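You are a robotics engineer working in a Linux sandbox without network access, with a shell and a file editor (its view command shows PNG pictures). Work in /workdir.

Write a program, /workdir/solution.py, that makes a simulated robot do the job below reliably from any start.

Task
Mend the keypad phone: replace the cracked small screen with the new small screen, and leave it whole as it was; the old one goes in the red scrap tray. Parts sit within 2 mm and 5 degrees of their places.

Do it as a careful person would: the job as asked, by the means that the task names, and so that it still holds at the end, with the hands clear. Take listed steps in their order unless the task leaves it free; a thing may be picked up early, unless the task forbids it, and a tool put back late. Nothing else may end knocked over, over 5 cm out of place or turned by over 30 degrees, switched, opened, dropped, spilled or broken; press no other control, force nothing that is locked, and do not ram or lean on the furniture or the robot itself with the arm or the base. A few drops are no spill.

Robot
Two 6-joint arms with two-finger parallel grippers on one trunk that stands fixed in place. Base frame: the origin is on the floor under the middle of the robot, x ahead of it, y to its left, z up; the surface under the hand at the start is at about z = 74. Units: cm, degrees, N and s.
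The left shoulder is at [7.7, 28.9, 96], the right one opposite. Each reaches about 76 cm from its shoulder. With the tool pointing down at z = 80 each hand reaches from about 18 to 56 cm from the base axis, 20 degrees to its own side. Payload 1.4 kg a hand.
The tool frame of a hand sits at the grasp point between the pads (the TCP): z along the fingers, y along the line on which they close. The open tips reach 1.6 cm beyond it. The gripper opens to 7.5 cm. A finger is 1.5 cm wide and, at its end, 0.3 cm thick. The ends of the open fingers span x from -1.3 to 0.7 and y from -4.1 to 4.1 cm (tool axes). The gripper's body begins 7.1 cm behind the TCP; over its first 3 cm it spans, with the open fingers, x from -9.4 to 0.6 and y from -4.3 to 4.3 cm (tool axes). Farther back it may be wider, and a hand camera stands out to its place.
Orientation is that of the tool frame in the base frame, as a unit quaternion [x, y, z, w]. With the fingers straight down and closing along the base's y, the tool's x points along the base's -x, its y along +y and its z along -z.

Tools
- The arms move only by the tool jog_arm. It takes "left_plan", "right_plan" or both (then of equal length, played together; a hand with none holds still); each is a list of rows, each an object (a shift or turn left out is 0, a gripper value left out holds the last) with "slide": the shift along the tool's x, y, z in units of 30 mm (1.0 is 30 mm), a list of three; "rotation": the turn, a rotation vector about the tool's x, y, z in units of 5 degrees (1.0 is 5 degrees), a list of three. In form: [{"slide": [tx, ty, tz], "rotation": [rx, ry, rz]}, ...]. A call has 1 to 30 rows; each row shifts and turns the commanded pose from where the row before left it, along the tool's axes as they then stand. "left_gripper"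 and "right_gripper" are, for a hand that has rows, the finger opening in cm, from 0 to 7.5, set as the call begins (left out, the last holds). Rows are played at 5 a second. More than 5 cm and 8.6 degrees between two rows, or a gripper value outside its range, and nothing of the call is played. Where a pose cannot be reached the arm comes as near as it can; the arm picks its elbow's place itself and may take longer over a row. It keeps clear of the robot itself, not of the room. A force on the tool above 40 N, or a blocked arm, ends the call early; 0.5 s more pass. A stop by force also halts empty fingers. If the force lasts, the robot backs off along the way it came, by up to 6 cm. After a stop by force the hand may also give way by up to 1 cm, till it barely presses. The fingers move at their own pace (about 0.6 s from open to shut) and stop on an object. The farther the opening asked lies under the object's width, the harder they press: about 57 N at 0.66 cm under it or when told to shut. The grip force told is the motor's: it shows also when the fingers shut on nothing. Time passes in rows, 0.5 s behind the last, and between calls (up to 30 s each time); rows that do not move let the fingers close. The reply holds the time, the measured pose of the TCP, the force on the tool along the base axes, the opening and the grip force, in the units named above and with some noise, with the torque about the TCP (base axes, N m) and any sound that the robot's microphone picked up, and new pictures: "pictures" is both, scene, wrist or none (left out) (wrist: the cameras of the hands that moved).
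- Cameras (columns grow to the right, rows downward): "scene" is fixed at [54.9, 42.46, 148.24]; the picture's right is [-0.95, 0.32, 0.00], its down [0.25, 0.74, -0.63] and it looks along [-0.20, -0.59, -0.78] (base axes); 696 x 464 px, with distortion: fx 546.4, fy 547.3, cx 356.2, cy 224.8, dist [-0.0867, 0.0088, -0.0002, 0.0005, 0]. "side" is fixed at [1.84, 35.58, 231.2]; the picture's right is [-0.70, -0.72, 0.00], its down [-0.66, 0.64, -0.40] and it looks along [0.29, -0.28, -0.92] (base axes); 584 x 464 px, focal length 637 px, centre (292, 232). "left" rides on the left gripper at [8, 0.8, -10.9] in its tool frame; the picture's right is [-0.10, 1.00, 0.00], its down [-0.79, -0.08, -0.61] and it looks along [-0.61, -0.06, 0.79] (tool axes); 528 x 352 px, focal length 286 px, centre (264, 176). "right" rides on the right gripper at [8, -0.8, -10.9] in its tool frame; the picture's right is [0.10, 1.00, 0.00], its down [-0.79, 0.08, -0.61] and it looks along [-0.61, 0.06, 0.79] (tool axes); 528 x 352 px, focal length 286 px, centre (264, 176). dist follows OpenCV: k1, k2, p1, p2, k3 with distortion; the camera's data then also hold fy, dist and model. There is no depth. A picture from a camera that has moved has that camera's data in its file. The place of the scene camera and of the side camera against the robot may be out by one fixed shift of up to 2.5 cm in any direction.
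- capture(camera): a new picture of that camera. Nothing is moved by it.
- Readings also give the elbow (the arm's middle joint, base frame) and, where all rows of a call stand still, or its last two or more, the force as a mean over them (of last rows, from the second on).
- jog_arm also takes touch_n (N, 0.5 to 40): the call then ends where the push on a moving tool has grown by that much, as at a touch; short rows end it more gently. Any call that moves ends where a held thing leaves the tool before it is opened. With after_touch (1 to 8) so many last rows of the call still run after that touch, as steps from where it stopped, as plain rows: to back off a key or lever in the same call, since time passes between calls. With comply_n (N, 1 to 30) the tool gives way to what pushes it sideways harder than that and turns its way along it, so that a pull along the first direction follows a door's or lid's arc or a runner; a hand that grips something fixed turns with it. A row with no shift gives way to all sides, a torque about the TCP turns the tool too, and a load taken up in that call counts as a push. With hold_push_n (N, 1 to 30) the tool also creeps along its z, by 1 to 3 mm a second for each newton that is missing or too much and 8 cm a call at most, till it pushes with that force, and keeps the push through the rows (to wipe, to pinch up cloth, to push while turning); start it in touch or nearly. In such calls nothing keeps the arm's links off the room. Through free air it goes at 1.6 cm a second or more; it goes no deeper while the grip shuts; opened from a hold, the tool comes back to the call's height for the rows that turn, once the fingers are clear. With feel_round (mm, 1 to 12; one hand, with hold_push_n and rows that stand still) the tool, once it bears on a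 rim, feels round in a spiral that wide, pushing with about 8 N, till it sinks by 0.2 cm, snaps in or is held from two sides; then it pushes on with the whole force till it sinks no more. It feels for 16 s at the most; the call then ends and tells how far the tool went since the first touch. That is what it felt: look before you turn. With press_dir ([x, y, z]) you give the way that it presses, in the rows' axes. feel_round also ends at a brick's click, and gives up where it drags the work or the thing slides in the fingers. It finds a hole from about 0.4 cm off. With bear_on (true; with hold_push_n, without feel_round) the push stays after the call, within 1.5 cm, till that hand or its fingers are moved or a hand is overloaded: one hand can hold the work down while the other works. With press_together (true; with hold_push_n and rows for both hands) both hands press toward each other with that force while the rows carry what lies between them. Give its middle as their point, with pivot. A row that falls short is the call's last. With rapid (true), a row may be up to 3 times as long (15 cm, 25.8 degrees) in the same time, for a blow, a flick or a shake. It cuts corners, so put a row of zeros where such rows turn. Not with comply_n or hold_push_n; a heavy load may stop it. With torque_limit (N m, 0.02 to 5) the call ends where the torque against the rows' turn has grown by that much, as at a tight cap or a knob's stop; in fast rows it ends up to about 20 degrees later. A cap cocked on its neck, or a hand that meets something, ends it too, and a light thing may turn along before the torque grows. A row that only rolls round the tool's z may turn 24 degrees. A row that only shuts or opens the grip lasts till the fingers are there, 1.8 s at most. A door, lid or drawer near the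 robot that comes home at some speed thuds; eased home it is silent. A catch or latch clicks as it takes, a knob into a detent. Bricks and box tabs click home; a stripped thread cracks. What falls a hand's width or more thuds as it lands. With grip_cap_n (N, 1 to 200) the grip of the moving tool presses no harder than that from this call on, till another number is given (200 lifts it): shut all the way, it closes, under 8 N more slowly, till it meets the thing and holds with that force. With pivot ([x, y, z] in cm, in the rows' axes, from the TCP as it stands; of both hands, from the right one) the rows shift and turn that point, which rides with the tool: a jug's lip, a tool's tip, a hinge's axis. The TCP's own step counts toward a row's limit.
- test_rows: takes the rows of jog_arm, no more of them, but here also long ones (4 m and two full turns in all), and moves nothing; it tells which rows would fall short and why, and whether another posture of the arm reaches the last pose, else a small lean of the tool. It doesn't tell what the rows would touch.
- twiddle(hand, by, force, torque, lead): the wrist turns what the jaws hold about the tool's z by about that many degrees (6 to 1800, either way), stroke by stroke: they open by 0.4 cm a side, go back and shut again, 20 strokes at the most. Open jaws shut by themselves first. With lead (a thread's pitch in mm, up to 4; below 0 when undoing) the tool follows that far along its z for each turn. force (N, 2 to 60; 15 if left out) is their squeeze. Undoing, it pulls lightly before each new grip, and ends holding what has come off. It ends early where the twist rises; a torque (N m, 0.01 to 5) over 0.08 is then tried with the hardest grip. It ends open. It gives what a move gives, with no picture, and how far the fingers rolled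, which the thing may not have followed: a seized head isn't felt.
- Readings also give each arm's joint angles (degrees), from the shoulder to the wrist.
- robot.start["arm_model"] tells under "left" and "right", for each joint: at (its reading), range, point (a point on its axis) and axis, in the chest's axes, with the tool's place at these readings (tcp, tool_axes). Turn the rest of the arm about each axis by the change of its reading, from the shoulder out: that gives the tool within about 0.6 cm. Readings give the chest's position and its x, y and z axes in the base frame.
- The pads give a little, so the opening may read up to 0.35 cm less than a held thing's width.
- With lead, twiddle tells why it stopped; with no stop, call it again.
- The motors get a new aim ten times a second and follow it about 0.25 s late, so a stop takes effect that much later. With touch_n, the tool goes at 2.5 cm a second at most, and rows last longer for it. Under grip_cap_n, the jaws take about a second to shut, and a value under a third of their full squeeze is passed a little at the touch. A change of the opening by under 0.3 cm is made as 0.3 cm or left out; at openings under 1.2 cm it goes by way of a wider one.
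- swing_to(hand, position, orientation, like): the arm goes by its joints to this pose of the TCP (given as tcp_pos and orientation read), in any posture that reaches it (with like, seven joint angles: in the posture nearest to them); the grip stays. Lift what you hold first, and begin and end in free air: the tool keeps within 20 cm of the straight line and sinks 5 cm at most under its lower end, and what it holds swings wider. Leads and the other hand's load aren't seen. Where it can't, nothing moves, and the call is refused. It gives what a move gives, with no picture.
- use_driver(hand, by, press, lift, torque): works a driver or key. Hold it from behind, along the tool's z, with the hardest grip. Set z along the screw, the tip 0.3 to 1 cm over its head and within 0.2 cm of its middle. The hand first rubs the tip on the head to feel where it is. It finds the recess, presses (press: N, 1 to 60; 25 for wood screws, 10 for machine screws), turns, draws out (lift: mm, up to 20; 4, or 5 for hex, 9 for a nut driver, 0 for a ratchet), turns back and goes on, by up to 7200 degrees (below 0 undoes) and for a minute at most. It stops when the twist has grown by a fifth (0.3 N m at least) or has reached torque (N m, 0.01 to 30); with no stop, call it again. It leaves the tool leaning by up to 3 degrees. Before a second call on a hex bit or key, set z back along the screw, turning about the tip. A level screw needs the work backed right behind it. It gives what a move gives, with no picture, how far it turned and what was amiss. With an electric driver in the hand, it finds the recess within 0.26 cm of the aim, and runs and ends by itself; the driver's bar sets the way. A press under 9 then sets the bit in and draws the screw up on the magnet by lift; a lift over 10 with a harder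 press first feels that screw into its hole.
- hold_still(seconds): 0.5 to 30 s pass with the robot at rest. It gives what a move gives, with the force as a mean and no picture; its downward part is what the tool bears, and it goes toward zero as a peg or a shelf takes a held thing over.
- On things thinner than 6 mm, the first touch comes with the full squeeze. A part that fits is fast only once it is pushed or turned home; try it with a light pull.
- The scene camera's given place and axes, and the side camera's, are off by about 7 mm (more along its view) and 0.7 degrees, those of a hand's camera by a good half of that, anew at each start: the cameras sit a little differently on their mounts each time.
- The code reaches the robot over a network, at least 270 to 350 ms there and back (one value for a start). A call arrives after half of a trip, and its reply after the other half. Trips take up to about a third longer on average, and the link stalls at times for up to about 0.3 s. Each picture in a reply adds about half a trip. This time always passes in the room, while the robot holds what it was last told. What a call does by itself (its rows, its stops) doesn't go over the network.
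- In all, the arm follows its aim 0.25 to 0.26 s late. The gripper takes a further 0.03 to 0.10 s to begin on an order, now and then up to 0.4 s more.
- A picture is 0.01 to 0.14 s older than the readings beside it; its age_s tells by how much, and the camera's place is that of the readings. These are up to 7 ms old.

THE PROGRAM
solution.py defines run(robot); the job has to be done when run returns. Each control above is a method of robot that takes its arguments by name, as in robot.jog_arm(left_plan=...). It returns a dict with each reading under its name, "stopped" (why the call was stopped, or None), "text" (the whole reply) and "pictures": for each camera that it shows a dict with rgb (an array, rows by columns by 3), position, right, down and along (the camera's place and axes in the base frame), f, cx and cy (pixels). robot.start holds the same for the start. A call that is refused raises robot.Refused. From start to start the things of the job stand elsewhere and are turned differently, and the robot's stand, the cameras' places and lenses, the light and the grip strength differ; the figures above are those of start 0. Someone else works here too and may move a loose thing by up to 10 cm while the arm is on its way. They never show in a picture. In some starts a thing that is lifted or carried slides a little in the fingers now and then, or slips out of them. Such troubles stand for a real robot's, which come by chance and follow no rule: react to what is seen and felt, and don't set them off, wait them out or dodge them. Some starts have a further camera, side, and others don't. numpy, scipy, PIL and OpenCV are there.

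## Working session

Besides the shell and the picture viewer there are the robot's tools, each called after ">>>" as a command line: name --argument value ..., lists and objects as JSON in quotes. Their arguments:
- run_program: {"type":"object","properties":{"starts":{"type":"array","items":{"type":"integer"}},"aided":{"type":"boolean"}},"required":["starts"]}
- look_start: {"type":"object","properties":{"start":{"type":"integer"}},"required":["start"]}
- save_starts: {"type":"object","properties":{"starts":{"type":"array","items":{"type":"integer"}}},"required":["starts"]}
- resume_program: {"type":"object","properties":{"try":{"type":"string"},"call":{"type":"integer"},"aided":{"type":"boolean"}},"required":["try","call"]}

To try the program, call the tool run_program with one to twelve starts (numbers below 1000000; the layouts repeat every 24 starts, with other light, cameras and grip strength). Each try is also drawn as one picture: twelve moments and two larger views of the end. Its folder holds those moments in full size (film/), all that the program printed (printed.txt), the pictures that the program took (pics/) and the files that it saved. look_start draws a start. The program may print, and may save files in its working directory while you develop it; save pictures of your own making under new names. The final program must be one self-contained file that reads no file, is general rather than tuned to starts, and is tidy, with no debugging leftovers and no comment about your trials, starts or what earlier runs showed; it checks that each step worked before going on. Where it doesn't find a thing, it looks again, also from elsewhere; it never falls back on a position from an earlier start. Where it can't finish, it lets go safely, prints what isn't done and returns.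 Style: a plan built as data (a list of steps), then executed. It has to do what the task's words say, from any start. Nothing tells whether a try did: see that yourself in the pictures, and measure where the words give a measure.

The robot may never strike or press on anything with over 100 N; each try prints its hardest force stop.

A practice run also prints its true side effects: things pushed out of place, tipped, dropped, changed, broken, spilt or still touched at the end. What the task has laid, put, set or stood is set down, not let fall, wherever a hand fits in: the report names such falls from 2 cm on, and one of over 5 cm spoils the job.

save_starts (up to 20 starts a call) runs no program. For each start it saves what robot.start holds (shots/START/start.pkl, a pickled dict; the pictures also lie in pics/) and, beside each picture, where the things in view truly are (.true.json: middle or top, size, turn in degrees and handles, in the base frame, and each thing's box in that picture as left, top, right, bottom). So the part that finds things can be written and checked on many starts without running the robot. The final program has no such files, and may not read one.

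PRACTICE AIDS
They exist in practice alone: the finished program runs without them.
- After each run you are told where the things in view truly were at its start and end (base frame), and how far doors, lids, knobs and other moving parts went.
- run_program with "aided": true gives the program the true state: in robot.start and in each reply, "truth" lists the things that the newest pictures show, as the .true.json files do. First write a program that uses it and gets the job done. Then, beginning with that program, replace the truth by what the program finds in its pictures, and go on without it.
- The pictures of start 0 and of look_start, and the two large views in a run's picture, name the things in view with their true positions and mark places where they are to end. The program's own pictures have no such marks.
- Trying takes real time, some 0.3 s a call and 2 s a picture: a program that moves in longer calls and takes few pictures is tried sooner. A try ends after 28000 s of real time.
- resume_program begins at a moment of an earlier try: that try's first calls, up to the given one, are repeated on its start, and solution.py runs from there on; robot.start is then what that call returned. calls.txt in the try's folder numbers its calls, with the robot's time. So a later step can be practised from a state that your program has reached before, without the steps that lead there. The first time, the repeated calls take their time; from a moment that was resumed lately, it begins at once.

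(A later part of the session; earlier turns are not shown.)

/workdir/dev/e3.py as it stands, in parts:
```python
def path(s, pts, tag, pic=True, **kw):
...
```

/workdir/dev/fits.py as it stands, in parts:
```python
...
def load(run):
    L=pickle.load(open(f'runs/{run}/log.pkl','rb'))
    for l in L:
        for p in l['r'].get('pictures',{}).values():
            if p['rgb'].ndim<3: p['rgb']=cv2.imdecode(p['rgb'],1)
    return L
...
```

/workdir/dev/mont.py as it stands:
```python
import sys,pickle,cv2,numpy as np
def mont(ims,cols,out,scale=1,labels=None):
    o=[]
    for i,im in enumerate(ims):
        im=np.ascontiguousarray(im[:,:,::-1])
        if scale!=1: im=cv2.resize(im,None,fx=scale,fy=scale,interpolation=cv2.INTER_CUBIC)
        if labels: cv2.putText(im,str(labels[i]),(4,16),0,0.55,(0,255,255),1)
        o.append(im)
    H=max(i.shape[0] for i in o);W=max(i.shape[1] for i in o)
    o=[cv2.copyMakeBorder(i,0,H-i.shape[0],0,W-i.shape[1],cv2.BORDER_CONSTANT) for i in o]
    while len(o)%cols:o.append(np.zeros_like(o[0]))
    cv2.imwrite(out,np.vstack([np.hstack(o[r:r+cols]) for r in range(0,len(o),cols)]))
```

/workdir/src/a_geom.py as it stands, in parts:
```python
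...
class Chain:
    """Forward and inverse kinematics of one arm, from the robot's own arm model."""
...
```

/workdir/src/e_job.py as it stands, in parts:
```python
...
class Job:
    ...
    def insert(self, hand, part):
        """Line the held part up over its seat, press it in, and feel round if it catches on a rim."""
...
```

>>> run_program --starts '[0,23,1,15]' --aided true

```text
start 0: the program ran to its end; ended at 532 s after 412 calls; force stops 0; side effects: none; picture: runs/014_start0/film.png
truly, at the start (base frame, cm): new small screen middle [45.9, 14.4, 75.3], turned -119.0 degrees; steel carrier middle [51.0, -6.0, 76.9], turned -90.0 degrees; keypad middle [48.4, -6.0, 77.4], turned -90.0 degrees; keypad phone body middle [51.0, -6.0, 76.3], turned -90.0 degrees; blue phone cover middle [51.0, -6.0, 77.0], turned -90.0 degrees; cracked small screen middle [53.6, -6.0, 76.8], turned -90.0 degrees; red scrap tray top [51.7, -27.1, 74.4], turned -114.0 degrees; blue parts tray middle [45.9, 14.4, 74.5], turned -119.0 degrees; red scrap tray middle [51.7, -27.1, 74.5], turned -114.0 degrees; phone clamp middle [51.0, -6.0, 75.2], turned -90.0 degrees
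truly, at the end (base frame, cm): new small screen middle [53.6, -6.0, 76.8], turned -90.0 degrees; steel carrier middle [51.0, -6.0, 76.9], turned -90.0 degrees; keypad middle [48.4, -6.0, 77.4], turned -90.0 degrees; keypad phone body middle [51.0, -6.0, 76.3], turned -90.0 degrees; blue phone cover middle [51.0, -6.0, 77.0], turned -90.0 degrees; cracked small screen middle [51.7, -27.6, 74.6], turned -86.0 degrees; red scrap tray top [51.8, -27.5, 74.4], turned -114.0 degrees; blue parts tray middle [45.9, 14.4, 74.5], turned -119.0 degrees; red scrap tray middle [51.8, -27.5, 74.5], turned -114.0 degrees; phone clamp middle [51.0, -6.0, 75.2], turned -90.0 degrees
put the cracked screen in the scrap tray: the fingers get no hold of the cracked screen
put the cracked screen in the scrap tray: the fingers get no hold of the cracked screen
put the cracked screen in the scrap tray: the fingers get no hold of the cracked screen
put the cracked screen in the scrap tray: the fingers get no hold of the cracked screen
put the cracked screen in the scrap tray: the fingers get no hold of the cracked screen
put the cover back: the cover is not where it was
put the cover back: the phone is not where it was
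The phone is mended.

start 23: the program ran to its end; ended at 283 s after 251 calls; force stops 0; side effects: none; picture: runs/014_start23/film.png
truly, at the start (base frame, cm): new small screen middle [48.8, 19.7, 75.3], turned -64.0 degrees; steel carrier middle [51.0, 4.0, 76.9], turned -90.0 degrees; keypad middle [48.4, 4.0, 77.4], turned -90.0 degrees; keypad phone body middle [51.0, 4.0, 76.3], turned -90.0 degrees; blue phone cover middle [51.0, 4.0, 77.0], turned -90.0 degrees; cracked small screen middle [53.6, 4.0, 76.8], turned -90.0 degrees; red scrap tray top [48.9, -16.8, 74.4], turned -118.0 degrees; red scrap tray middle [48.9, -16.8, 74.5], turned -118.0 degrees; blue parts tray middle [48.8, 19.7, 74.5], turned -64.0 degrees; phone clamp middle [51.0, 4.0, 75.2], turned -90.0 degrees
truly, at the end (base frame, cm): new small screen middle [48.8, 19.7, 75.3], turned -64.0 degrees; steel carrier middle [35.1, 7.2, 74.4], turned -89.0 degrees; keypad middle [32.5, 7.2, 74.9], turned -89.0 degrees; keypad phone body middle [51.0, 4.0, 76.3], turned -90.0 degrees; blue phone cover middle [35.4, 14.3, 74.5], turned -90.0 degrees; cracked small screen middle [53.6, 4.0, 76.8], turned -90.0 degrees; red scrap tray top [48.9, -16.8, 74.4], turned -118.0 degrees; blue parts tray middle [48.8, 19.7, 74.5], turned -64.0 degrees; red scrap tray middle [48.9, -16.8, 74.5], turned -118.0 degrees; phone clamp middle [51.0, 4.0, 75.2], turned -90.0 degrees
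put the cracked screen in the scrap tray: the fingers get no hold of the cracked screen
put the cracked screen in the scrap tray: the fingers get no hold of the cracked screen
put the cracked screen in the scrap tray: the fingers get no hold of the cracked screen
put the cracked screen in the scrap tray: the fingers get no hold of the cracked screen
put the cracked screen in the scrap tray: the fingers get no hold of the cracked screen
put the cracked screen in the scrap tray: the fingers get no hold of the cracked screen
Not done: put the cracked screen in the scrap tray; fit the new screen; put the carrier and the keypad back; put the cover back; press the cover home

start 1: the program ran to its end; ended at 485 s after 377 calls; force stops 0; side effects: none; picture: runs/014_start1/film.png
truly, at the start (base frame, cm): new small screen middle [45.0, 26.5, 75.3], turned -55.0 degrees; steel carrier middle [51.0, 4.0, 76.9], turned -90.0 degrees; keypad middle [48.4, 4.0, 77.4], turned -90.0 degrees; keypad phone body middle [51.0, 4.0, 76.3], turned -90.0 degrees; blue phone cover middle [51.0, 4.0, 77.0], turned -90.0 degrees; cracked small screen middle [53.6, 4.0, 76.8], turned -90.0 degrees; red scrap tray top [49.3, -20.8, 74.4], turned -79.0 degrees; blue parts tray middle [45.0, 26.5, 74.5], turned -55.0 degrees; phone clamp middle [51.0, 4.0, 75.2], turned -90.0 degrees; red scrap tray middle [49.3, -20.8, 74.5], turned -79.0 degrees
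truly, at the end (base frame, cm): new small screen middle [53.6, 4.0, 76.8], turned -90.0 degrees; steel carrier middle [51.0, 4.0, 76.9], turned -90.0 degrees; keypad middle [48.4, 4.0, 77.4], turned -90.0 degrees; keypad phone body middle [51.0, 4.0, 76.3], turned -90.0 degrees; blue phone cover middle [51.0, 4.0, 77.0], turned -90.0 degrees; cracked small screen middle [49.4, -20.7, 74.6], turned -78.0 degrees; red scrap tray top [49.3, -20.8, 74.4], turned -79.0 degrees; blue parts tray middle [45.0, 26.5, 74.5], turned -55.0 degrees; red scrap tray middle [49.3, -20.8, 74.5], turned -79.0 degrees; phone clamp middle [51.0, 4.0, 75.2], turned -90.0 degrees
put the cracked screen in the scrap tray: the fingers get no hold of the cracked screen
put the cracked screen in the scrap tray: the fingers get no hold of the cracked screen
put the cracked screen in the scrap tray: the fingers get no hold of the cracked screen
put the cracked screen in the scrap tray: the fingers get no hold of the cracked screen
fit the new screen: the left hand cannot reach there
The phone is mended.

start 15: the program ran to its end; ended at 283 s after 194 calls; force stops 0; side effects: none; picture: runs/014_start15/film.png
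truly, at the start (base frame, cm): new small screen middle [50.4, 33.0, 75.3], turned -94.0 degrees; steel carrier middle [56.0, 14.0, 76.9], turned -90.0 degrees; keypad middle [53.4, 14.0, 77.4], turned -90.0 degrees; keypad phone body middle [56.0, 14.0, 76.3], turned -90.0 degrees; blue phone cover middle [56.0, 14.0, 77.0], turned -90.0 degrees; cracked small screen middle [58.6, 14.0, 76.8], turned -90.0 degrees; red scrap tray top [51.2, -8.2, 74.4], turned -73.0 degrees; blue parts tray middle [50.4, 33.0, 74.5], turned -94.0 degrees; phone clamp middle [56.0, 14.0, 75.2], turned -90.0 degrees; red scrap tray middle [51.2, -8.2, 74.5], turned -73.0 degrees
truly, at the end (base frame, cm): new small screen middle [58.6, 14.0, 76.8], turned -90.0 degrees; steel carrier middle [56.0, 14.0, 76.9], turned -90.0 degrees; keypad middle [53.4, 14.0, 77.4], turned -90.0 degrees; keypad phone body middle [56.0, 14.0, 76.3], turned -90.0 degrees; blue phone cover middle [56.0, 14.0, 77.0], turned -90.0 degrees; cracked small screen middle [49.9, -8.7, 74.6], turned -67.0 degrees; red scrap tray top [51.2, -8.2, 74.4], turned -73.0 degrees; blue parts tray middle [50.4, 33.0, 74.5], turned -94.0 degrees; red scrap tray middle [51.2, -8.2, 74.5], turned -73.0 degrees; phone clamp middle [56.0, 14.0, 75.2], turned -90.0 degrees
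The phone is mended.
```

```bash
cd /workdir && grep -n "== pick right cracked" runs/014_start0/trace.txt | head -3; awk '/== pick right cracked/{c++} c==1' runs/014_start0/trace.txt | cut -c1-150 | head -16; echo ......; awk '/== pick right cracked/{c++} c==6' runs/014_start0/trace.txt | cut -c1-170 | grep -v "held.* 1.00" | head -120
```

```text
45:#55 == pick right cracked screen 
61:#83 == pick right cracked screen 
77:#111 == pick right cracked screen 
#55 == pick right cracked screen 
#57 see phone 0.99  at [51.5  -4.83 74.   -0.01 -0.02 -0.76] tip/cracked screen [-0.08  0.1   3.62] 
#59 see phone 1.00  tip/cracked screen [-0.15  0.03  1.26] 
#61 see phone 0.99  tip/cracked screen [0.   0.01 0.11] 
#63 see phone 0.99  tip/cracked screen [0.01 0.01 0.11] 
#65 see phone 1.00  tip/cracked screen [0.01 0.01 0.1 ] 
#67 see phone 0.99  tip/cracked screen [0.01 0.01 0.09] 
#69 see phone 1.00  tip/cracked screen [0.01 0.01 0.1 ] 
#71 see phone 0.99  tip/cracked screen [0.02 0.01 0.1 ] 
#73 see phone 1.00  tip/cracked screen [0.01 0.01 0.09] 
#75 see phone 0.99  tip/cracked screen [0.01 0.01 0.1 ] 
#77 see phone 0.98  tip/cracked screen [0.02 0.01 0.09] 
#79 see phone 0.99  tip/cracked screen [0.02 0.01 0.09] 
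#81 see phone 1.00  tip/cracked screen [0.02 0.01 0.09] 
#83 see phone 0.99  tip/cracked screen [0.02 0.01 0.09] 
#83 !!TROUBLE the fingers get no hold of the cracked screen
......
#195 == pick right cracked screen 
#197 see phone 1.00  at [51.53 -4.69 74.05  0.   -0.06 -0.51] tip/cracked screen [0.22 0.18 2.77] 
#199 see phone 1.00  tip/cracked screen [-0.03  0.12  1.25] 
#201 see phone 0.99  tip/cracked screen [-0.09  0.08  0.1 ] 
#203 see phone 0.99  tip/cracked screen [-0.08  0.08  0.11] 
#205 see phone 0.99  tip/cracked screen [-0.08  0.08  0.1 ] 
#207 see phone 1.00  tip/cracked screen [-0.09  0.07  0.1 ] 
#209 see phone 0.99  tip/cracked screen [-0.09  0.08  0.1 ] 
#211 see phone 1.00  tip/cracked screen [-0.09  0.08  0.09] 
#213 see phone 1.00  tip/cracked screen [-0.08  0.08  0.08] 
#215 see phone 1.00  tip/cracked screen [-0.09  0.08  0.07] 
#216 grip 3.11 27.5
#218 held cracked screen 0.82  [-0.   -0.    0.09 -0.07 -0.48 -0.2 ] w 3.11 true [53.8, -5.9, 77.2] 0.0 0
#220 held cracked screen 0.91  [-0.01  0.    0.09 -0.08 -0.43 -0.17] w 3.11 true [52.0, -27.9, 77.4] 4.0 0
#221 see scrap tray 1.00  at [ 51.92 -25.74  74.01   0.04   0.04 -24.5 ] true [51.7, -27.1, 74.5] -24.0 0
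#221 == set_down right cracked screen 
#223 held cracked screen 0.94  [-0.02  0.01  0.1  -0.08 -0.49 -0.15] w 3.11 true [51.7, -27.3, 76.2] 4.0 0
#224    TEXT ['stopped in row 11 (right hand): the force on the tool changed by as much as was asked; the'] [-0.5, 0.1, 0.8]
#228 see cracked screen 0.99 tip [-0.02  0.51  3.25  0.04  0.43  0.09] at [ 52.01 -26.1   74.38  -0.    -0.     3.98] true [51.7, -27.6, 74.6] 4.0 0
#231 free [36.25  0.25]
#231 == pick left new screen 
#233 see new screen 1.00 tip [ 0.25  0.46  3.38 -0.01  0.    0.02] at [ 46.34  14.01  74.38   0.     0.   -28.81] true [45.9, 14.4, 75.3] -29.0 0
#235 see new screen 1.00 tip [-0.06  0.11  1.27 -0.11  0.16 -0.37] at [ 46.34  14.01  74.38   0.     0.   -28.81] true [45.9, 14.4, 75.3] -29.0 0
#237 see new screen 1.00 tip [ 0.02 -0.11  0.12 -0.23  0.14  0.02] at [ 46.33  14.01  74.38   0.    -0.   -28.82] true [45.9, 14.4, 75.3] -29.0 0
#239 see new screen 1.00 tip [-0.27 -0.15 -0.15 -0.33  0.16  0.  ] at [ 46.34  14.01  74.38   0.    -0.   -28.83] true [45.9, 14.4, 75.3] -29.0 0
#241 see new screen 1.00 tip [ 0.18 -0.1   0.05 -0.25 -0.46  0.1 ] at [ 46.33  14.03  74.38   0.    -0.   -28.83] true [45.9, 14.4, 75.3] -29.0 0
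#242 grip 3.08 27.9
#244 held new screen 0.99  [-0.13 -0.02  0.07 -0.18  0.48  0.09] w 3.08 true [45.9, 14.4, 76.1] -29.0 0
#244 == set_down left new screen 
#246 held new screen 0.91  [-0.12 -0.03  0.05 -0.18  0.25  0.12] w 3.08 true [35.8, 0.6, 76.5] 0.0 0
#247    TEXT ['stopped in row 13 (left hand): the force on the tool changed by as much as was asked; the '] [-0.6, 0.0, 1.4]
#251 see new screen 1.00 tip [ 0.23  0.05  3.27  0.21 -0.58 -0.61] at [36.53 -0.12 73.77 -0.   -0.01  0.46] true [36.1, 0.5, 74.3] 0.0 0
#251 == pick right new screen 
#254 see new screen 1.00 tip [ 0.3  -1.33  3.29 -0.29  0.73  0.76] at [36.37  1.03 73.76 -0.01 -0.01 -0.48] true [36.1, 0.5, 74.3] 0.0 0
#256 see new screen 1.00 tip [-0.1   0.1   1.34  0.29  0.18 -0.01] at [36.37  1.03 73.76 -0.01 -0.01 -0.48] true [36.1, 0.5, 74.3] 0.0 0
#258 see new screen 1.00 tip [-0.19  0.01  0.01  0.32  0.24  0.01] at [36.37  1.01 73.76 -0.01 -0.01 -0.47] true [36.1, 0.5, 74.3] 0.0 0
#259 grip 3.11 27.5
#261 held new screen 0.99  [ 0.16  0.01  0.05 -0.22 -0.23 -0.04] w 3.11 true [36.1, 0.6, 75.1] 0.0 0
#261 == insert right new screen
#263 held new screen 0.84  [ 0.16  0.01  0.06 -0.23 -0.48 -0.06] w 3.11 true [53.6, -5.7, 78.4] 0.0 1
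#263 see phone 1.00  at [51.73 -4.8  74.04  0.01 -0.08 -0.51] new screen [ 0.03  0.29  1.62  0.49 -1.2  -0.21] F [-1.6, -0.1, -0.6] 
#265 held new screen 0.83  [ 0.16  0.01  0.06 -0.24 -0.47 -0.08] w 3.11 true [53.5, -5.8, 77.8] 0.0 0
#265 see phone 1.00  new screen [-0.05  0.2   1.    0.02 -0.45  0.24] F [-2.0, -1.0, 0.0] 
#267 see phone 1.00  new screen [ 0.01  0.01  0.46 -0.28  0.48  0.08] F [-2.7, -0.8, -0.1] 
#269 see phone 1.00  new screen [-0.    0.01 -0.01  0.03 -0.05  0.1 ] F [-1.3, -0.8, 2.8] 
#271 see phone 0.94  new screen [-0.04  0.    0.03 -0.03  0.04  0.1 ] F [-1.6, -0.7, 0.0] 
#274 see phone 1.00  
#274 see new screen 1.00 tip [-0.28 -0.07  3.08  0.22  0.45  0.3 ] seat [-0.    0.   -0.   -0.03 -0.23 -0.07] true [53.6, -6.0, 76.8] 0.0 0
#274 == pick right carrier 
#276 see carrier 0.98 tip [ 0.01 -0.    4.05  0.06  0.06 -0.42] at [36.12 -6.98 74.03 -0.01 -0.    0.29] true [35.6, -7.9, 74.4] 1.0 0
#278 see carrier 1.00 tip [0.03 0.02 1.18 0.01 0.13 0.05] at [36.12 -6.98 74.03 -0.01 -0.01  0.27] true [35.6, -7.9, 74.4] 1.0 0
#280 see carrier 0.99 tip [ 0.   -0.02  0.01  0.19  0.17  0.14] at [36.12 -6.99 74.03 -0.01 -0.01  0.28] true [35.6, -7.9, 74.4] 1.0 0
#281 grip 3.99 27.8
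#283 held carrier 0.99  [ 0.01 -0.    0.06  0.08 -0.34  0.01] w 3.99 true [35.6, -8.0, 75.5] 1.0 0
#283 == insert right carrier
#285 held carrier 0.89  [ 0.01 -0.    0.06  0.19 -0.34  0.04] w 3.99 true [51.1, -6.1, 78.3] 0.0 0
#285 see phone 1.00  at [51.72 -4.72 74.04  0.02 -0.08 -0.44] carrier [ 0.1  -0.11  1.42  0.13 -0.44  0.13] F [-2.4, -2.1, -0.7] 
#287 held carrier 0.90  [ 0.    0.    0.06  0.3  -0.29  0.07] w 3.99 true [51.1, -6.1, 78.3] -1.0 0
#287 see phone 0.97  carrier [ 0.08 -0.11  1.42  0.01  0.08 -0.42] F [-1.8, -0.5, 0.0] 
#289 held carrier 0.85  [ 0.01 -0.    0.06  0.32 -0.29  0.07] w 3.99 true [51.0, -6.0, 77.3] -1.0 1
#289 see phone 1.00  carrier [-0.03 -0.06  0.44 -0.03  0.22 -0.31] F [0.5, -0.2, 0.3] 
#291 held carrier 0.86  [ 0.02 -0.    0.05  0.36 -0.3   0.09] w 3.99 true [51.0, -6.0, 77.3] 0.0 1
#291 see phone 1.00  carrier [ 0.03 -0.01  0.44 -0.06  0.19  0.06] F [-0.2, -0.1, 0.7] 
#293 held carrier 0.85  [ 0.02 -0.    0.04  0.38 -0.63  0.12] w 3.99 true [51.0, -6.0, 77.0] 0.0 1
#293 see phone 0.66  carrier [ 0.05  0.03  0.09 -0.21 -0.02  0.17] F [-2.4, -1.9, 7.2] 
#295 held carrier 0.81  [ 0.03 -0.    0.04  0.41 -0.62  0.11] w 3.99 true [51.0, -6.0, 77.0] 0.0 1
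#295 see phone 0.64  carrier [ 0.04  0.02  0.05 -0.11 -0.19  0.22] F [1.2, 0.1, 6.0] 
#298 see phone 0.99  
#298 see carrier 0.83 tip [-0.1  -0.04  3.31 -1.24  0.6  -0.01] seat [ 0.05  0.02 -0.03  0.47 -0.1   0.16] true [51.0, -6.0, 76.9] 0.0 0
#298 == pick right cover 
#300 see cover 0.02 tip [-0.18 -0.11  3.45 -0.13 -0.04 -0.12] at [ 36.26 -14.06  73.98   0.    -0.    -0.02] true [32.2, -8.2, 74.5] 12.0 0
#300 !!TROUBLE the cover is not where it was
#300 == find cover right
#302 spot right cover [32.5  -7.25 74.   12.  ]
#304 spot right cover [32.25 -7.25 74.   12.  ]
#304 see cover 0.99 tip [-2.87 -2.19  9.09 -0.39  0.26 29.89] at [32.63 -6.8  73.67  0.42  0.03 11.92] true [32.0, -7.8, 74.5] 12.0 0
#304 see cover 0.99 tip [-2.87 -2.24  9.07 -0.08  0.18 29.88] at [32.62 -6.85 73.66  0.    0.   11.97] true [32.0, -7.8, 74.5] 12.0 0
#307 free [35.75 -0.25]
#307 == pick left cover 
#309 see cover 1.00 tip [ 0.64  1.34  3.81  0.35 -0.17 -0.65] at [32.48 -7.96 73.64 -0.    0.   12.42] true [32.0, -7.8, 74.5] 12.0 0
#311 see cover 1.00 tip [-0.02  0.03  1.27  0.35  0.38 -0.29] at [32.48 -7.96 73.64 -0.    0.   12.42] true [32.0, -7.8, 74.5] 12.0 0
#313 see cover 0.99 tip [-0.12  0.03  0.15  0.2   0.16  0.12] at [32.49 -7.96 73.64 -0.    0.01 12.41] true [32.0, -7.8, 74.5] 12.0 0
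#315 see cover 1.00 tip [-0.09  0.09 -0.11  0.21 -0.07  0.14] at [32.49 -7.95 73.64 -0.    0.01 12.43] true [32.0, -7.8, 74.5] 12.0 0
#317 see cover 1.00 tip [-0.04 -0.06  0.01  0.1  -0.18  0.11] at [32.49 -7.95 73.64 -0.    0.01 12.44] true [32.0, -7.8, 74.5] 12.0 0
#318 grip 4.72 28.2
#320 held cover 0.96  [ 0.04 -0.02  0.1  -0.04  0.31  0.03] w 4.72 true [32.1, -7.8, 76.1] 12.0 0
#320 == set_down left cover 
#323    TEXT ['stopped in row 12 (left hand): the force on the tool changed by as much as was asked; the '] [0.4, 0.3, 2.3]
#324 held cover 0.99  [ 0.07 -0.03  0.1  -0.23  1.23  0.63] w 4.69 true [35.3, 0.0, 74.6] 0.0 1
#327 see cover 1.00 tip [-0.21 -0.55  3.36 -0.28 -1.04 -1.2 ] at [35.88  0.12 73.9  -0.   -0.01  0.64] true [35.3, 0.4, 74.5] 1.0 0
#327 == pick right cover 
#330 see cover 1.00 tip [-0.11 -0.88  3.46 -0.39  0.33  0.41] at [35.98  1.09 73.89 -0.   -0.01  0.11] true [35.3, 0.4, 74.5] 1.0 0
#332 see cover 1.00 tip [ 0.05 -0.12  1.16 -0.07  0.36 -0.07] at [35.98  1.09 73.89 -0.   -0.01  0.11] true [35.3, 0.4, 74.5] 1.0 0
#334 see cover 1.00 tip [-0.07 -0.04 -0.11  0.07  0.29 -0.05] at [35.97  1.08 73.89 -0.   -0.01  0.1 ] true [35.3, 0.4, 74.5] 1.0 0
#336 see cover 1.00 tip [-0.13 -0.08 -0.17 -0.18  0.08  0.  ] at [35.96  1.08 73.9  -0.   -0.01  0.08] true [35.3, 0.4, 74.5] 1.0 0
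#338 see cover 1.00 tip [-0.07 -0.03 -0.16 -0.04 -0.04  0.02] at [35.97  1.07 73.9  -0.   -0.01  0.08] true [35.3, 0.4, 74.5] 1.0 0
#340 see cover 1.00 tip [-0.09 -0.05 -0.16 -0.06 -0.02  0.05] at [35.96  1.07 73.9  -0.   -0.01  0.06] true [35.3, 0.4, 74.5] 1.0 0
#342 see cover 1.00 tip [ 0.01  0.05 -0.08  0.07 -0.13  0.05] at [35.97  1.08 73.9  -0.   -0.01  0.08] true [35.3, 0.4, 74.5] 1.0 0
#343 grip 4.69 27.3
#345 == insert right cover
#347 see phone 0.99  at [51.91 -5.05 74.03  0.03 -0.08 -0.71] cover [-0.03  0.5   2.21  0.48 -0.37 -0.07] F [-2.1, -1.5, -0.2] 
#349 see phone 0.76  cover [-0.17  0.31  1.91  0.13 -0.27  0.06] F [0.2, 1.0, -0.6] 
#351 see phone 0.46  cover [ 0.11  0.03  0.88  0.03 -0.41 -0.09] F [-0.4, 0.6, 0.6] 
#351 !!TROUBLE the phone is not where it was
#352 free [36. -1.]
#352 == set_down right cover 
#355    TEXT ['stopped in row 10 (right hand): the force on the tool changed by as much as was asked; the'] [0.1, -1.2, -1.2]
#356 held cover 0.99  [-0.01  0.01  0.09 -0.1   0.16 -0.06] w 4.69 true [35.3, -1.8, 74.6] 1.0 0
#359 see cover 1.00 tip [-0.16 -0.29  3.2  -0.21  0.07  0.01] at [36.08 -1.08 73.99  0.   -0.   -0.08] true [35.3, -1.8, 74.5] 1.0 0
#359 == find phone right
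#361 spot right phone [51.75 -5.   74.    0.  ]
#363 spot right phone [52.   -4.75 74.    0.  ]
#363 see phone 0.87  at [51.87 -4.79 74.   -0.    0.01 -0.22] 
#363 == pick right cover 
#365 see cover 1.00 tip [-0.04 -0.14  3.37  0.13  0.08  0.11] at [36.08 -1.04 73.99  0.   -0.01  0.04] true [35.3, -1.8, 74.5] 1.0 0
#367 see cover 1.00 tip [ 0.01 -0.14  1.36  0.07  0.23  0.05] at [36.08 -1.04 73.99  0.   -0.01  0.04] true [35.3, -1.8, 74.5] 1.0 0
#369 see cover 1.00 tip [ 0.04 -0.01 -0.11 -0.25  0.03  0.05] at [36.07 -1.04 73.99  0.   -0.01  0.03] true [35.3, -1.8, 74.5] 1.0 0
#371 see cover 1.00 tip [ 0.02  0.14 -0.08 -0.12 -0.01  0.1 ] at [36.07 -1.05 73.99  0.   -0.01  0.06] true [35.3, -1.8, 74.5] 1.0 0
#372 grip 4.69 27.2
#374 == insert right cover
```

```bash
cd /workdir && awk '/== insert right cover/{c++} c==2' runs/014_start0/trace.txt | cut -c1-170 | grep -v "held.* 1.00"; grep -B3 -A3 "cannot reach" runs/014_start1/trace.txt | cut -c1-200; python dev/fits.py 014_start0:351+293+349+287 0,280,140,390 4
```

```text
#374 == insert right cover
#376 held cover 0.99  [-0.03  0.01  0.07  0.08  0.08 -0.27] w 4.69 true [51.1, -5.7, 78.9] 0.0 1
#376 see phone 0.77  at [51.99 -5.13 74.   -0.    0.02 -0.51] cover [ 0.11  0.3   1.86  0.32 -0.58  0.18] F [-1.7, -0.8, -0.8] 
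#378 see phone 0.98  cover [ 0.02  0.06  1.83  0.01 -0.08  0.16] F [-1.6, -0.5, 0.0] 
#380 see phone 1.00  cover [-0.17 -0.09  0.89 -0.21  0.08  0.14] F [0.1, 0.0, -0.2] 
#382 see phone 1.00  cover [-0.13 -0.07  0.7  -0.21  0.13  0.11] F [-2.2, -1.5, 0.5] 
#384 held cover 0.99  [-0.04  0.01  0.08  0.11  0.12 -0.28] w 4.69 true [51.0, -6.0, 77.7] 0.0 0
#384 see phone 1.00  cover [-0.05 -0.02  0.64 -0.21  0.13  0.08] F [-1.6, -0.8, -0.5] 
#386 see phone 0.94  cover [ 0.05  0.02  0.1  -0.17  0.11  0.13] F [-1.0, 0.2, 11.5] 
#388 see phone 0.99  cover [ 0.04  0.01  0.12 -0.22  0.09  0.09] F [0.5, 0.4, 6.2] 
#391 see phone 0.96  tip/carrier [ 0.54 -0.04  3.08] 
#391 see cover 1.00 tip [ 0.16 -0.03  2.94 -0.01 -0.02  0.42] seat [-0.02 -0.01  0.11  0.01  0.03 -0.09] true [51.0, -6.0, 77.2] 0.0 0
#391 == fit cover
#393 grip 0.0 0.1
#394 see phone 1.00  at [51.99 -5.16 73.99 -0.    0.01 -0.45] 
#396 see phone 0.89  
#398 see phone 0.83  
#400 see cover 1.00 tip [ 0.75 -0.06  0.81 -0.08 -0.73 -0.03] seat [-0.01  0.05 -0.09  0.08  0.56 -0.01] true [51.0, -6.0, 77.1] 0.0 0
#402 see cover 1.00 tip [ 0.75 -0.06  0.8  -0.03 -1.12 -0.04] seat [-0.01  0.05 -0.17 -0.07  1.03 -0.03] true [51.1, -6.0, 77.1] 0.0 1
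#403    TEXT ['heard: snap'] [-4.0, -1.6, 21.2]
#404 see cover 1.00 tip [ 0.76 -0.07  0.8  -0.01 -0.47  0.07] seat [-0.04 -0.04 -0.28 -0.18  0.45 -0.04] true [51.0, -6.0, 77.0] 0.0 0
#406 see cover 1.00 tip [ 0.76 -0.07  0.79 -0.07 -0.43  0.07] seat [-0.01  0.02 -0.33 -0.21  0.32  0.05] true [51.0, -6.0, 77.0] 0.0 0
#408 see cover 1.00 tip [ 0.76 -0.07  0.79 -0.09 -0.52  0.19] seat [-0.01  0.   -0.39 -0.24  0.44 -0.09] true [51.0, -6.0, 77.0] 0.0 0
#411 see phone 0.85  
#411 see cover 1.00 tip [ 0.58  0.05  1.15  0.31  0.15 -0.  ] seat [-0.03 -0.    0.   -0.05  0.13  0.02] true [51.0, -6.0, 77.0] 0.0 0
#266 see phone 0.94  new screen [-0.   -0.06  0.46 -0.01  0.21  0.09] F [-4.3, 2.1, 0.0] 
#268 held new screen 1.00  [-0.28 -0.02  0.07 -0.2  -3.23 -0.02] w 3.1 true [53.8, 4.0, 76.9] 0.0 3
#268 see phone 0.96  new screen [-0.    0.    0.17 -0.1  -2.22  0.09] F [-0.3, -1.5, 7.6] 
#268 !!TROUBLE the left hand cannot reach there
#269 free [34.75 -0.25]
#269 == set_down left new screen 
#271 held new screen 1.00  [-0.26 -0.02  0.06 -0.25 -3.75  0.04] w 3.1 true [34.3, 0.6, 76.0] 2.0 1
```

View /workdir/pics/a.png

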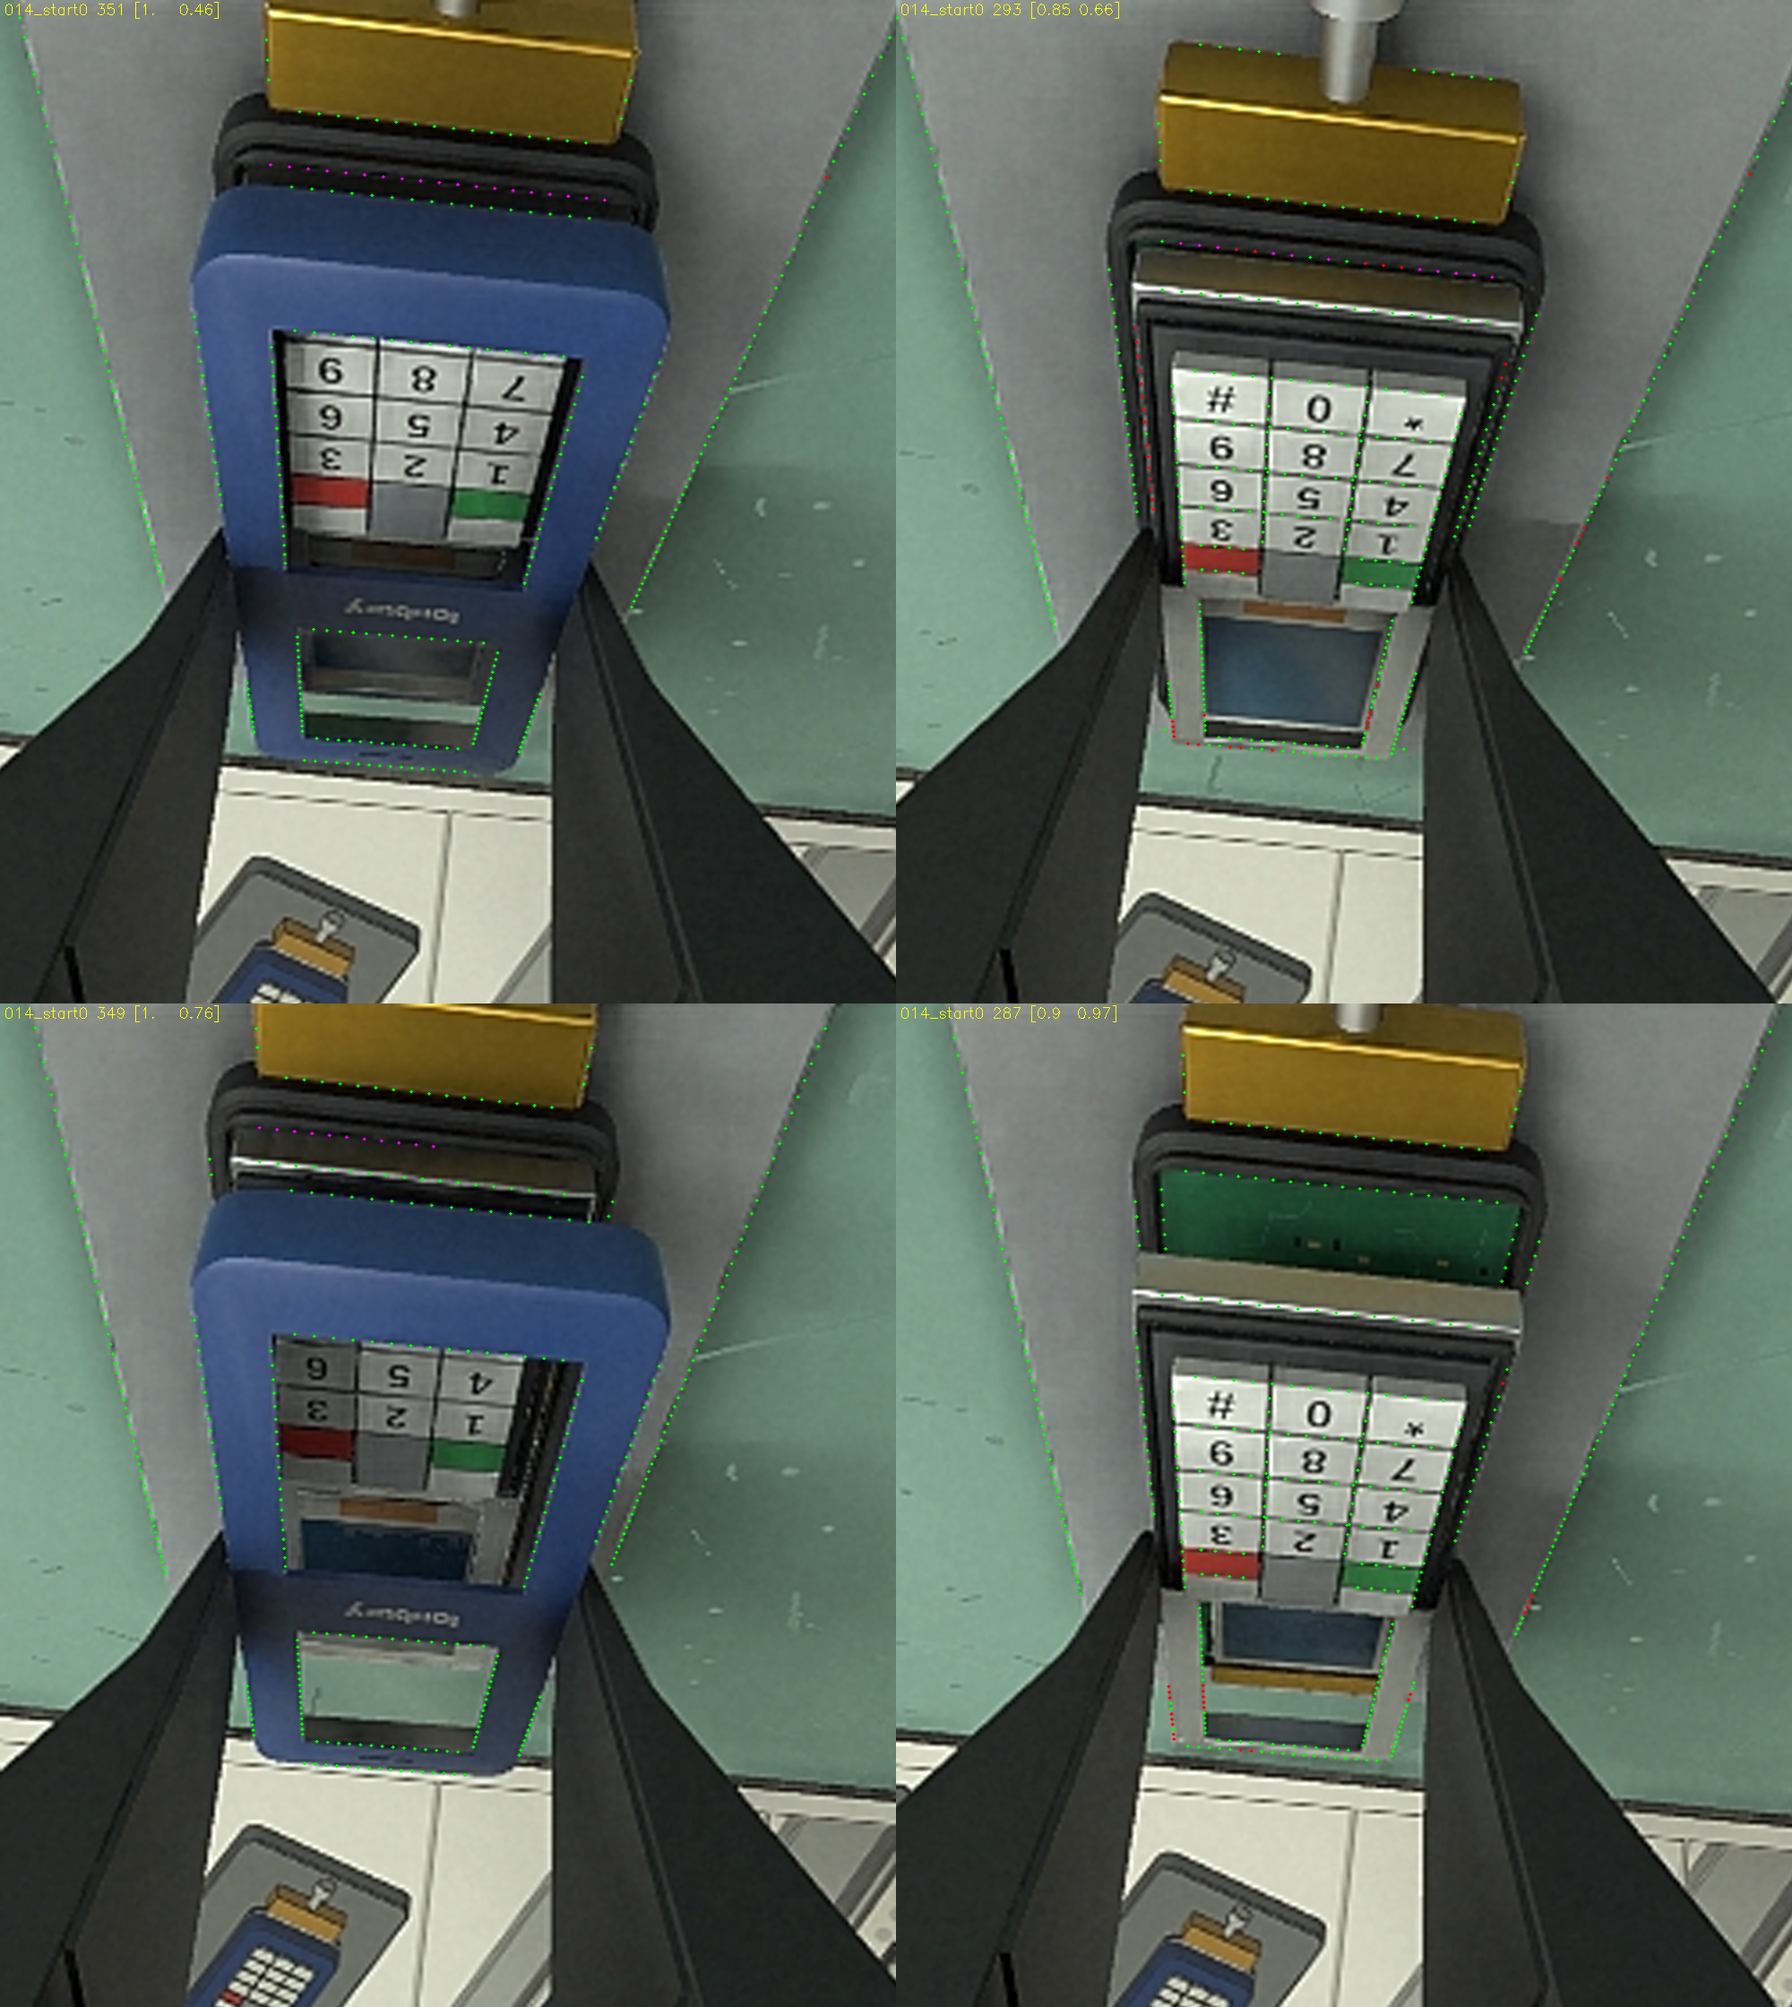

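```bash
cd /workdir && awk '/== insert left new/{c++} c>=1' runs/014_start1/trace.txt | cut -c1-170 | head -48; python - <<'EOF'
import sys;sys.path.insert(0,'dev')
from fits import *
L=load('014_start1');print(L[266]['r']['left_joint angles'])
ch=Chain(pickle.load(open('shots/1/start.pkl','rb')),'left');print(ch.limits.T)
L=load('014_start15');print(min((l['r']['left_joint angles'] for l in L if 'left_joint angles' in l['r']),key=lambda q:q[3]))
EOF
python dev/fits.py 014_start1:266+268 0,260,140,390 4
```

```text
#248 == insert left new screen
#250 held new screen 0.79  [-0.19 -0.03  0.01  0.11 -0.12 -0.32] w 3.1 true [54.0, 4.6, 78.6] 2.0 1
#250 see phone 0.96  at [51.78  3.12 73.95 -0.03 -0.02 -1.17] new screen [ 0.35  0.57  1.85  0.03 -0.79  0.96] F [-1.6, 1.2, 0.2] 
#252 held new screen 0.79  [-0.21 -0.03  0.02  0.1  -0.08 -0.3 ] w 3.1 true [53.7, 4.0, 77.7] 1.0 1
#252 see phone 0.96  new screen [-0.01 -0.    1.    0.15  0.11  0.22] F [-2.7, 1.7, 0.5] 
#254 held new screen 1.00  [-0.22 -0.03  0.02  0.1   0.12 -0.29] w 3.1 true [53.6, 4.1, 77.0] 1.0 1
#254 see phone 0.95  new screen [-0.12  0.07  0.24  0.14  0.25  0.27] F [3.2, -2.3, -0.4] 
#256 held new screen 1.00  [-0.22 -0.03  0.03  0.09  0.2  -0.28] w 3.1 true [53.7, 4.0, 77.1] 1.0 1
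#256 see phone 0.97  new screen [-0.02 -0.04  0.35  0.06  0.09 -0.12] F [1.9, -1.7, 0.1] 
#258 held new screen 1.00  [-0.23 -0.03  0.04  0.05 -0.32 -0.24] w 3.1 true [53.8, 3.9, 76.9] 0.0 1
#258 see phone 0.93  new screen [ 0.13 -0.08  0.19 -0.2  -0.83 -0.21] F [0.0, -0.6, 8.8] 
#260 held new screen 1.00  [-0.24 -0.03  0.05 -0.01 -0.92 -0.19] w 3.1 true [53.9, 3.9, 76.9] 0.0 1
#260 see phone 0.94  new screen [ 0.15 -0.05  0.2  -0.08 -1.2  -0.27] F [1.5, -0.6, 8.1] 
#262 held new screen 0.79  [-0.25 -0.03  0.06 -0.06 -1.1  -0.15] w 3.1 true [53.6, 3.9, 77.5] 0.0 0
#262 see phone 0.94  new screen [-0.12 -0.08  0.82 -0.05 -0.28 -0.38] F [-0.2, -0.1, -0.7] 
#264 held new screen 0.98  [-0.25 -0.03  0.06 -0.11 -0.95 -0.1 ] w 3.1 true [53.7, 3.9, 77.1] 0.0 0
#264 see phone 0.97  new screen [-0.07 -0.11  0.44 -0.07 -0.15 -0.05] F [-2.0, 0.5, 0.5] 
#266 held new screen 0.89  [-0.25 -0.02  0.06 -0.16 -0.9  -0.06] w 3.1 true [53.8, 3.9, 77.2] 0.0 0
#266 see phone 0.94  new screen [-0.   -0.06  0.46 -0.01  0.21  0.09] F [-4.3, 2.1, 0.0] 
#268 held new screen 1.00  [-0.28 -0.02  0.07 -0.2  -3.23 -0.02] w 3.1 true [53.8, 4.0, 76.9] 0.0 3
#268 see phone 0.96  new screen [-0.    0.    0.17 -0.1  -2.22  0.09] F [-0.3, -1.5, 7.6] 
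#268 !!TROUBLE the left hand cannot reach there
#269 free [34.75 -0.25]
#269 == set_down left new screen 
#271 held new screen 1.00  [-0.26 -0.02  0.06 -0.25 -3.75  0.04] w 3.1 true [34.3, 0.6, 76.0] 2.0 1
#272    TEXT ['stopped in row 11 (left hand): the force on the tool changed by as much as was asked; the '] [0.7, -1.0, 2.5]
#273 held new screen 1.00  [-0.23 -0.03  0.04 -0.29 -3.83  0.09] w 3.1 true [34.2, 0.7, 74.3] 2.0 0
#276 see new screen 1.00 tip [ 0.05  0.21  3.22  0.23  3.62 -0.49] at [34.73 -0.23 73.99 -0.   -0.    0.47] true [34.2, 0.7, 74.3] 2.0 0
#276 == pick left new screen 
#278 see new screen 1.00 tip [ 0.15 -0.02  3.53 -0.05  0.36 -0.06] at [34.66 -0.3  73.98 -0.   -0.    0.47] true [34.2, 0.7, 74.3] 2.0 0
#280 see new screen 1.00 tip [ 0.13 -0.08  1.36  0.11  0.51  0.03] at [34.66 -0.3  73.98 -0.   -0.    0.46] true [34.2, 0.7, 74.3] 2.0 0
#282 see new screen 1.00 tip [-0.   -0.05 -0.01 -0.05  0.16 -0.14] at [34.66 -0.3  73.98 -0.   -0.    0.47] true [34.2, 0.7, 74.3] 2.0 0
#283 grip 3.1 27.2
#285 held new screen 1.00  [-0.01 -0.02  0.09 -0.44 -0.    0.23] w 3.1 true [34.2, 0.7, 75.1] 2.0 0
#285 == insert left new screen
#287 held new screen 0.79  [-0.02 -0.02  0.1  -0.45 -0.08  0.25] w 3.1 true [53.8, 4.1, 77.8] 1.0 0
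#287 see phone 0.93  at [51.77  3.14 73.94 -0.04 -0.03 -1.13] new screen [ 0.    0.08  1.08  0.06 -0.57  0.67] F [-4.3, 2.3, 0.4] 
#289 held new screen 0.79  [-0.04 -0.02  0.12 -0.46 -0.06  0.27] w 3.1 true [53.8, 4.0, 77.8] 0.0 0
#289 see phone 0.97  new screen [ 0.04  0.06  1.05  0.15 -0.34  0.38] F [-2.4, 0.8, -0.8] 
#291 held new screen 0.99  [-0.05 -0.02  0.12 -0.47  0.17  0.29] w 3.1 true [53.6, 4.0, 77.0] 0.0 1
#291 see phone 0.97  new screen [-0.07 -0.02  0.29  0.2   0.46 -0.34] F [4.4, -1.8, -1.1] 
#293 held new screen 1.00  [-0.07 -0.02  0.13 -0.47 -0.8   0.3 ] w 3.1 true [53.7, 4.0, 76.8] 0.0 1
#293 see phone 0.96  new screen [-0.03 -0.02  0.08 -0.14 -1.05 -0.33] F [-0.1, -0.4, 5.3] 
#295 held new screen 1.00  [-0.07 -0.02  0.13 -0.47 -0.88  0.31] w 3.1 true [53.6, 4.0, 76.8] 0.0 0
#295 see phone 0.97  new screen [-0.05 -0.01  0.04  0.04 -0.15 -0.28] F [1.7, -0.9, 7.6] 
#297 held new screen 1.00  [-0.07 -0.02  0.13 -0.47 -0.88  0.32] w 3.1 true [53.6, 4.0, 76.8] 0.0 0
#297 see phone 0.97  new screen [-0.06 -0.01  0.07  0.18  0.04 -0.25] F [-0.1, 0.2, 1.6] 
#300 see phone 0.98  
[29.1, 67.8, 0.0, 43.5, 52.7, 98.8, 27.2]
[[-148.  -88.    2.  -88.    2. -118.]
 [ 173.  118.  175.   88.  178.  118.]]
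[17.4, 62.2, 0.0, 46.2, 51.2, 96.0, 20.0]
```

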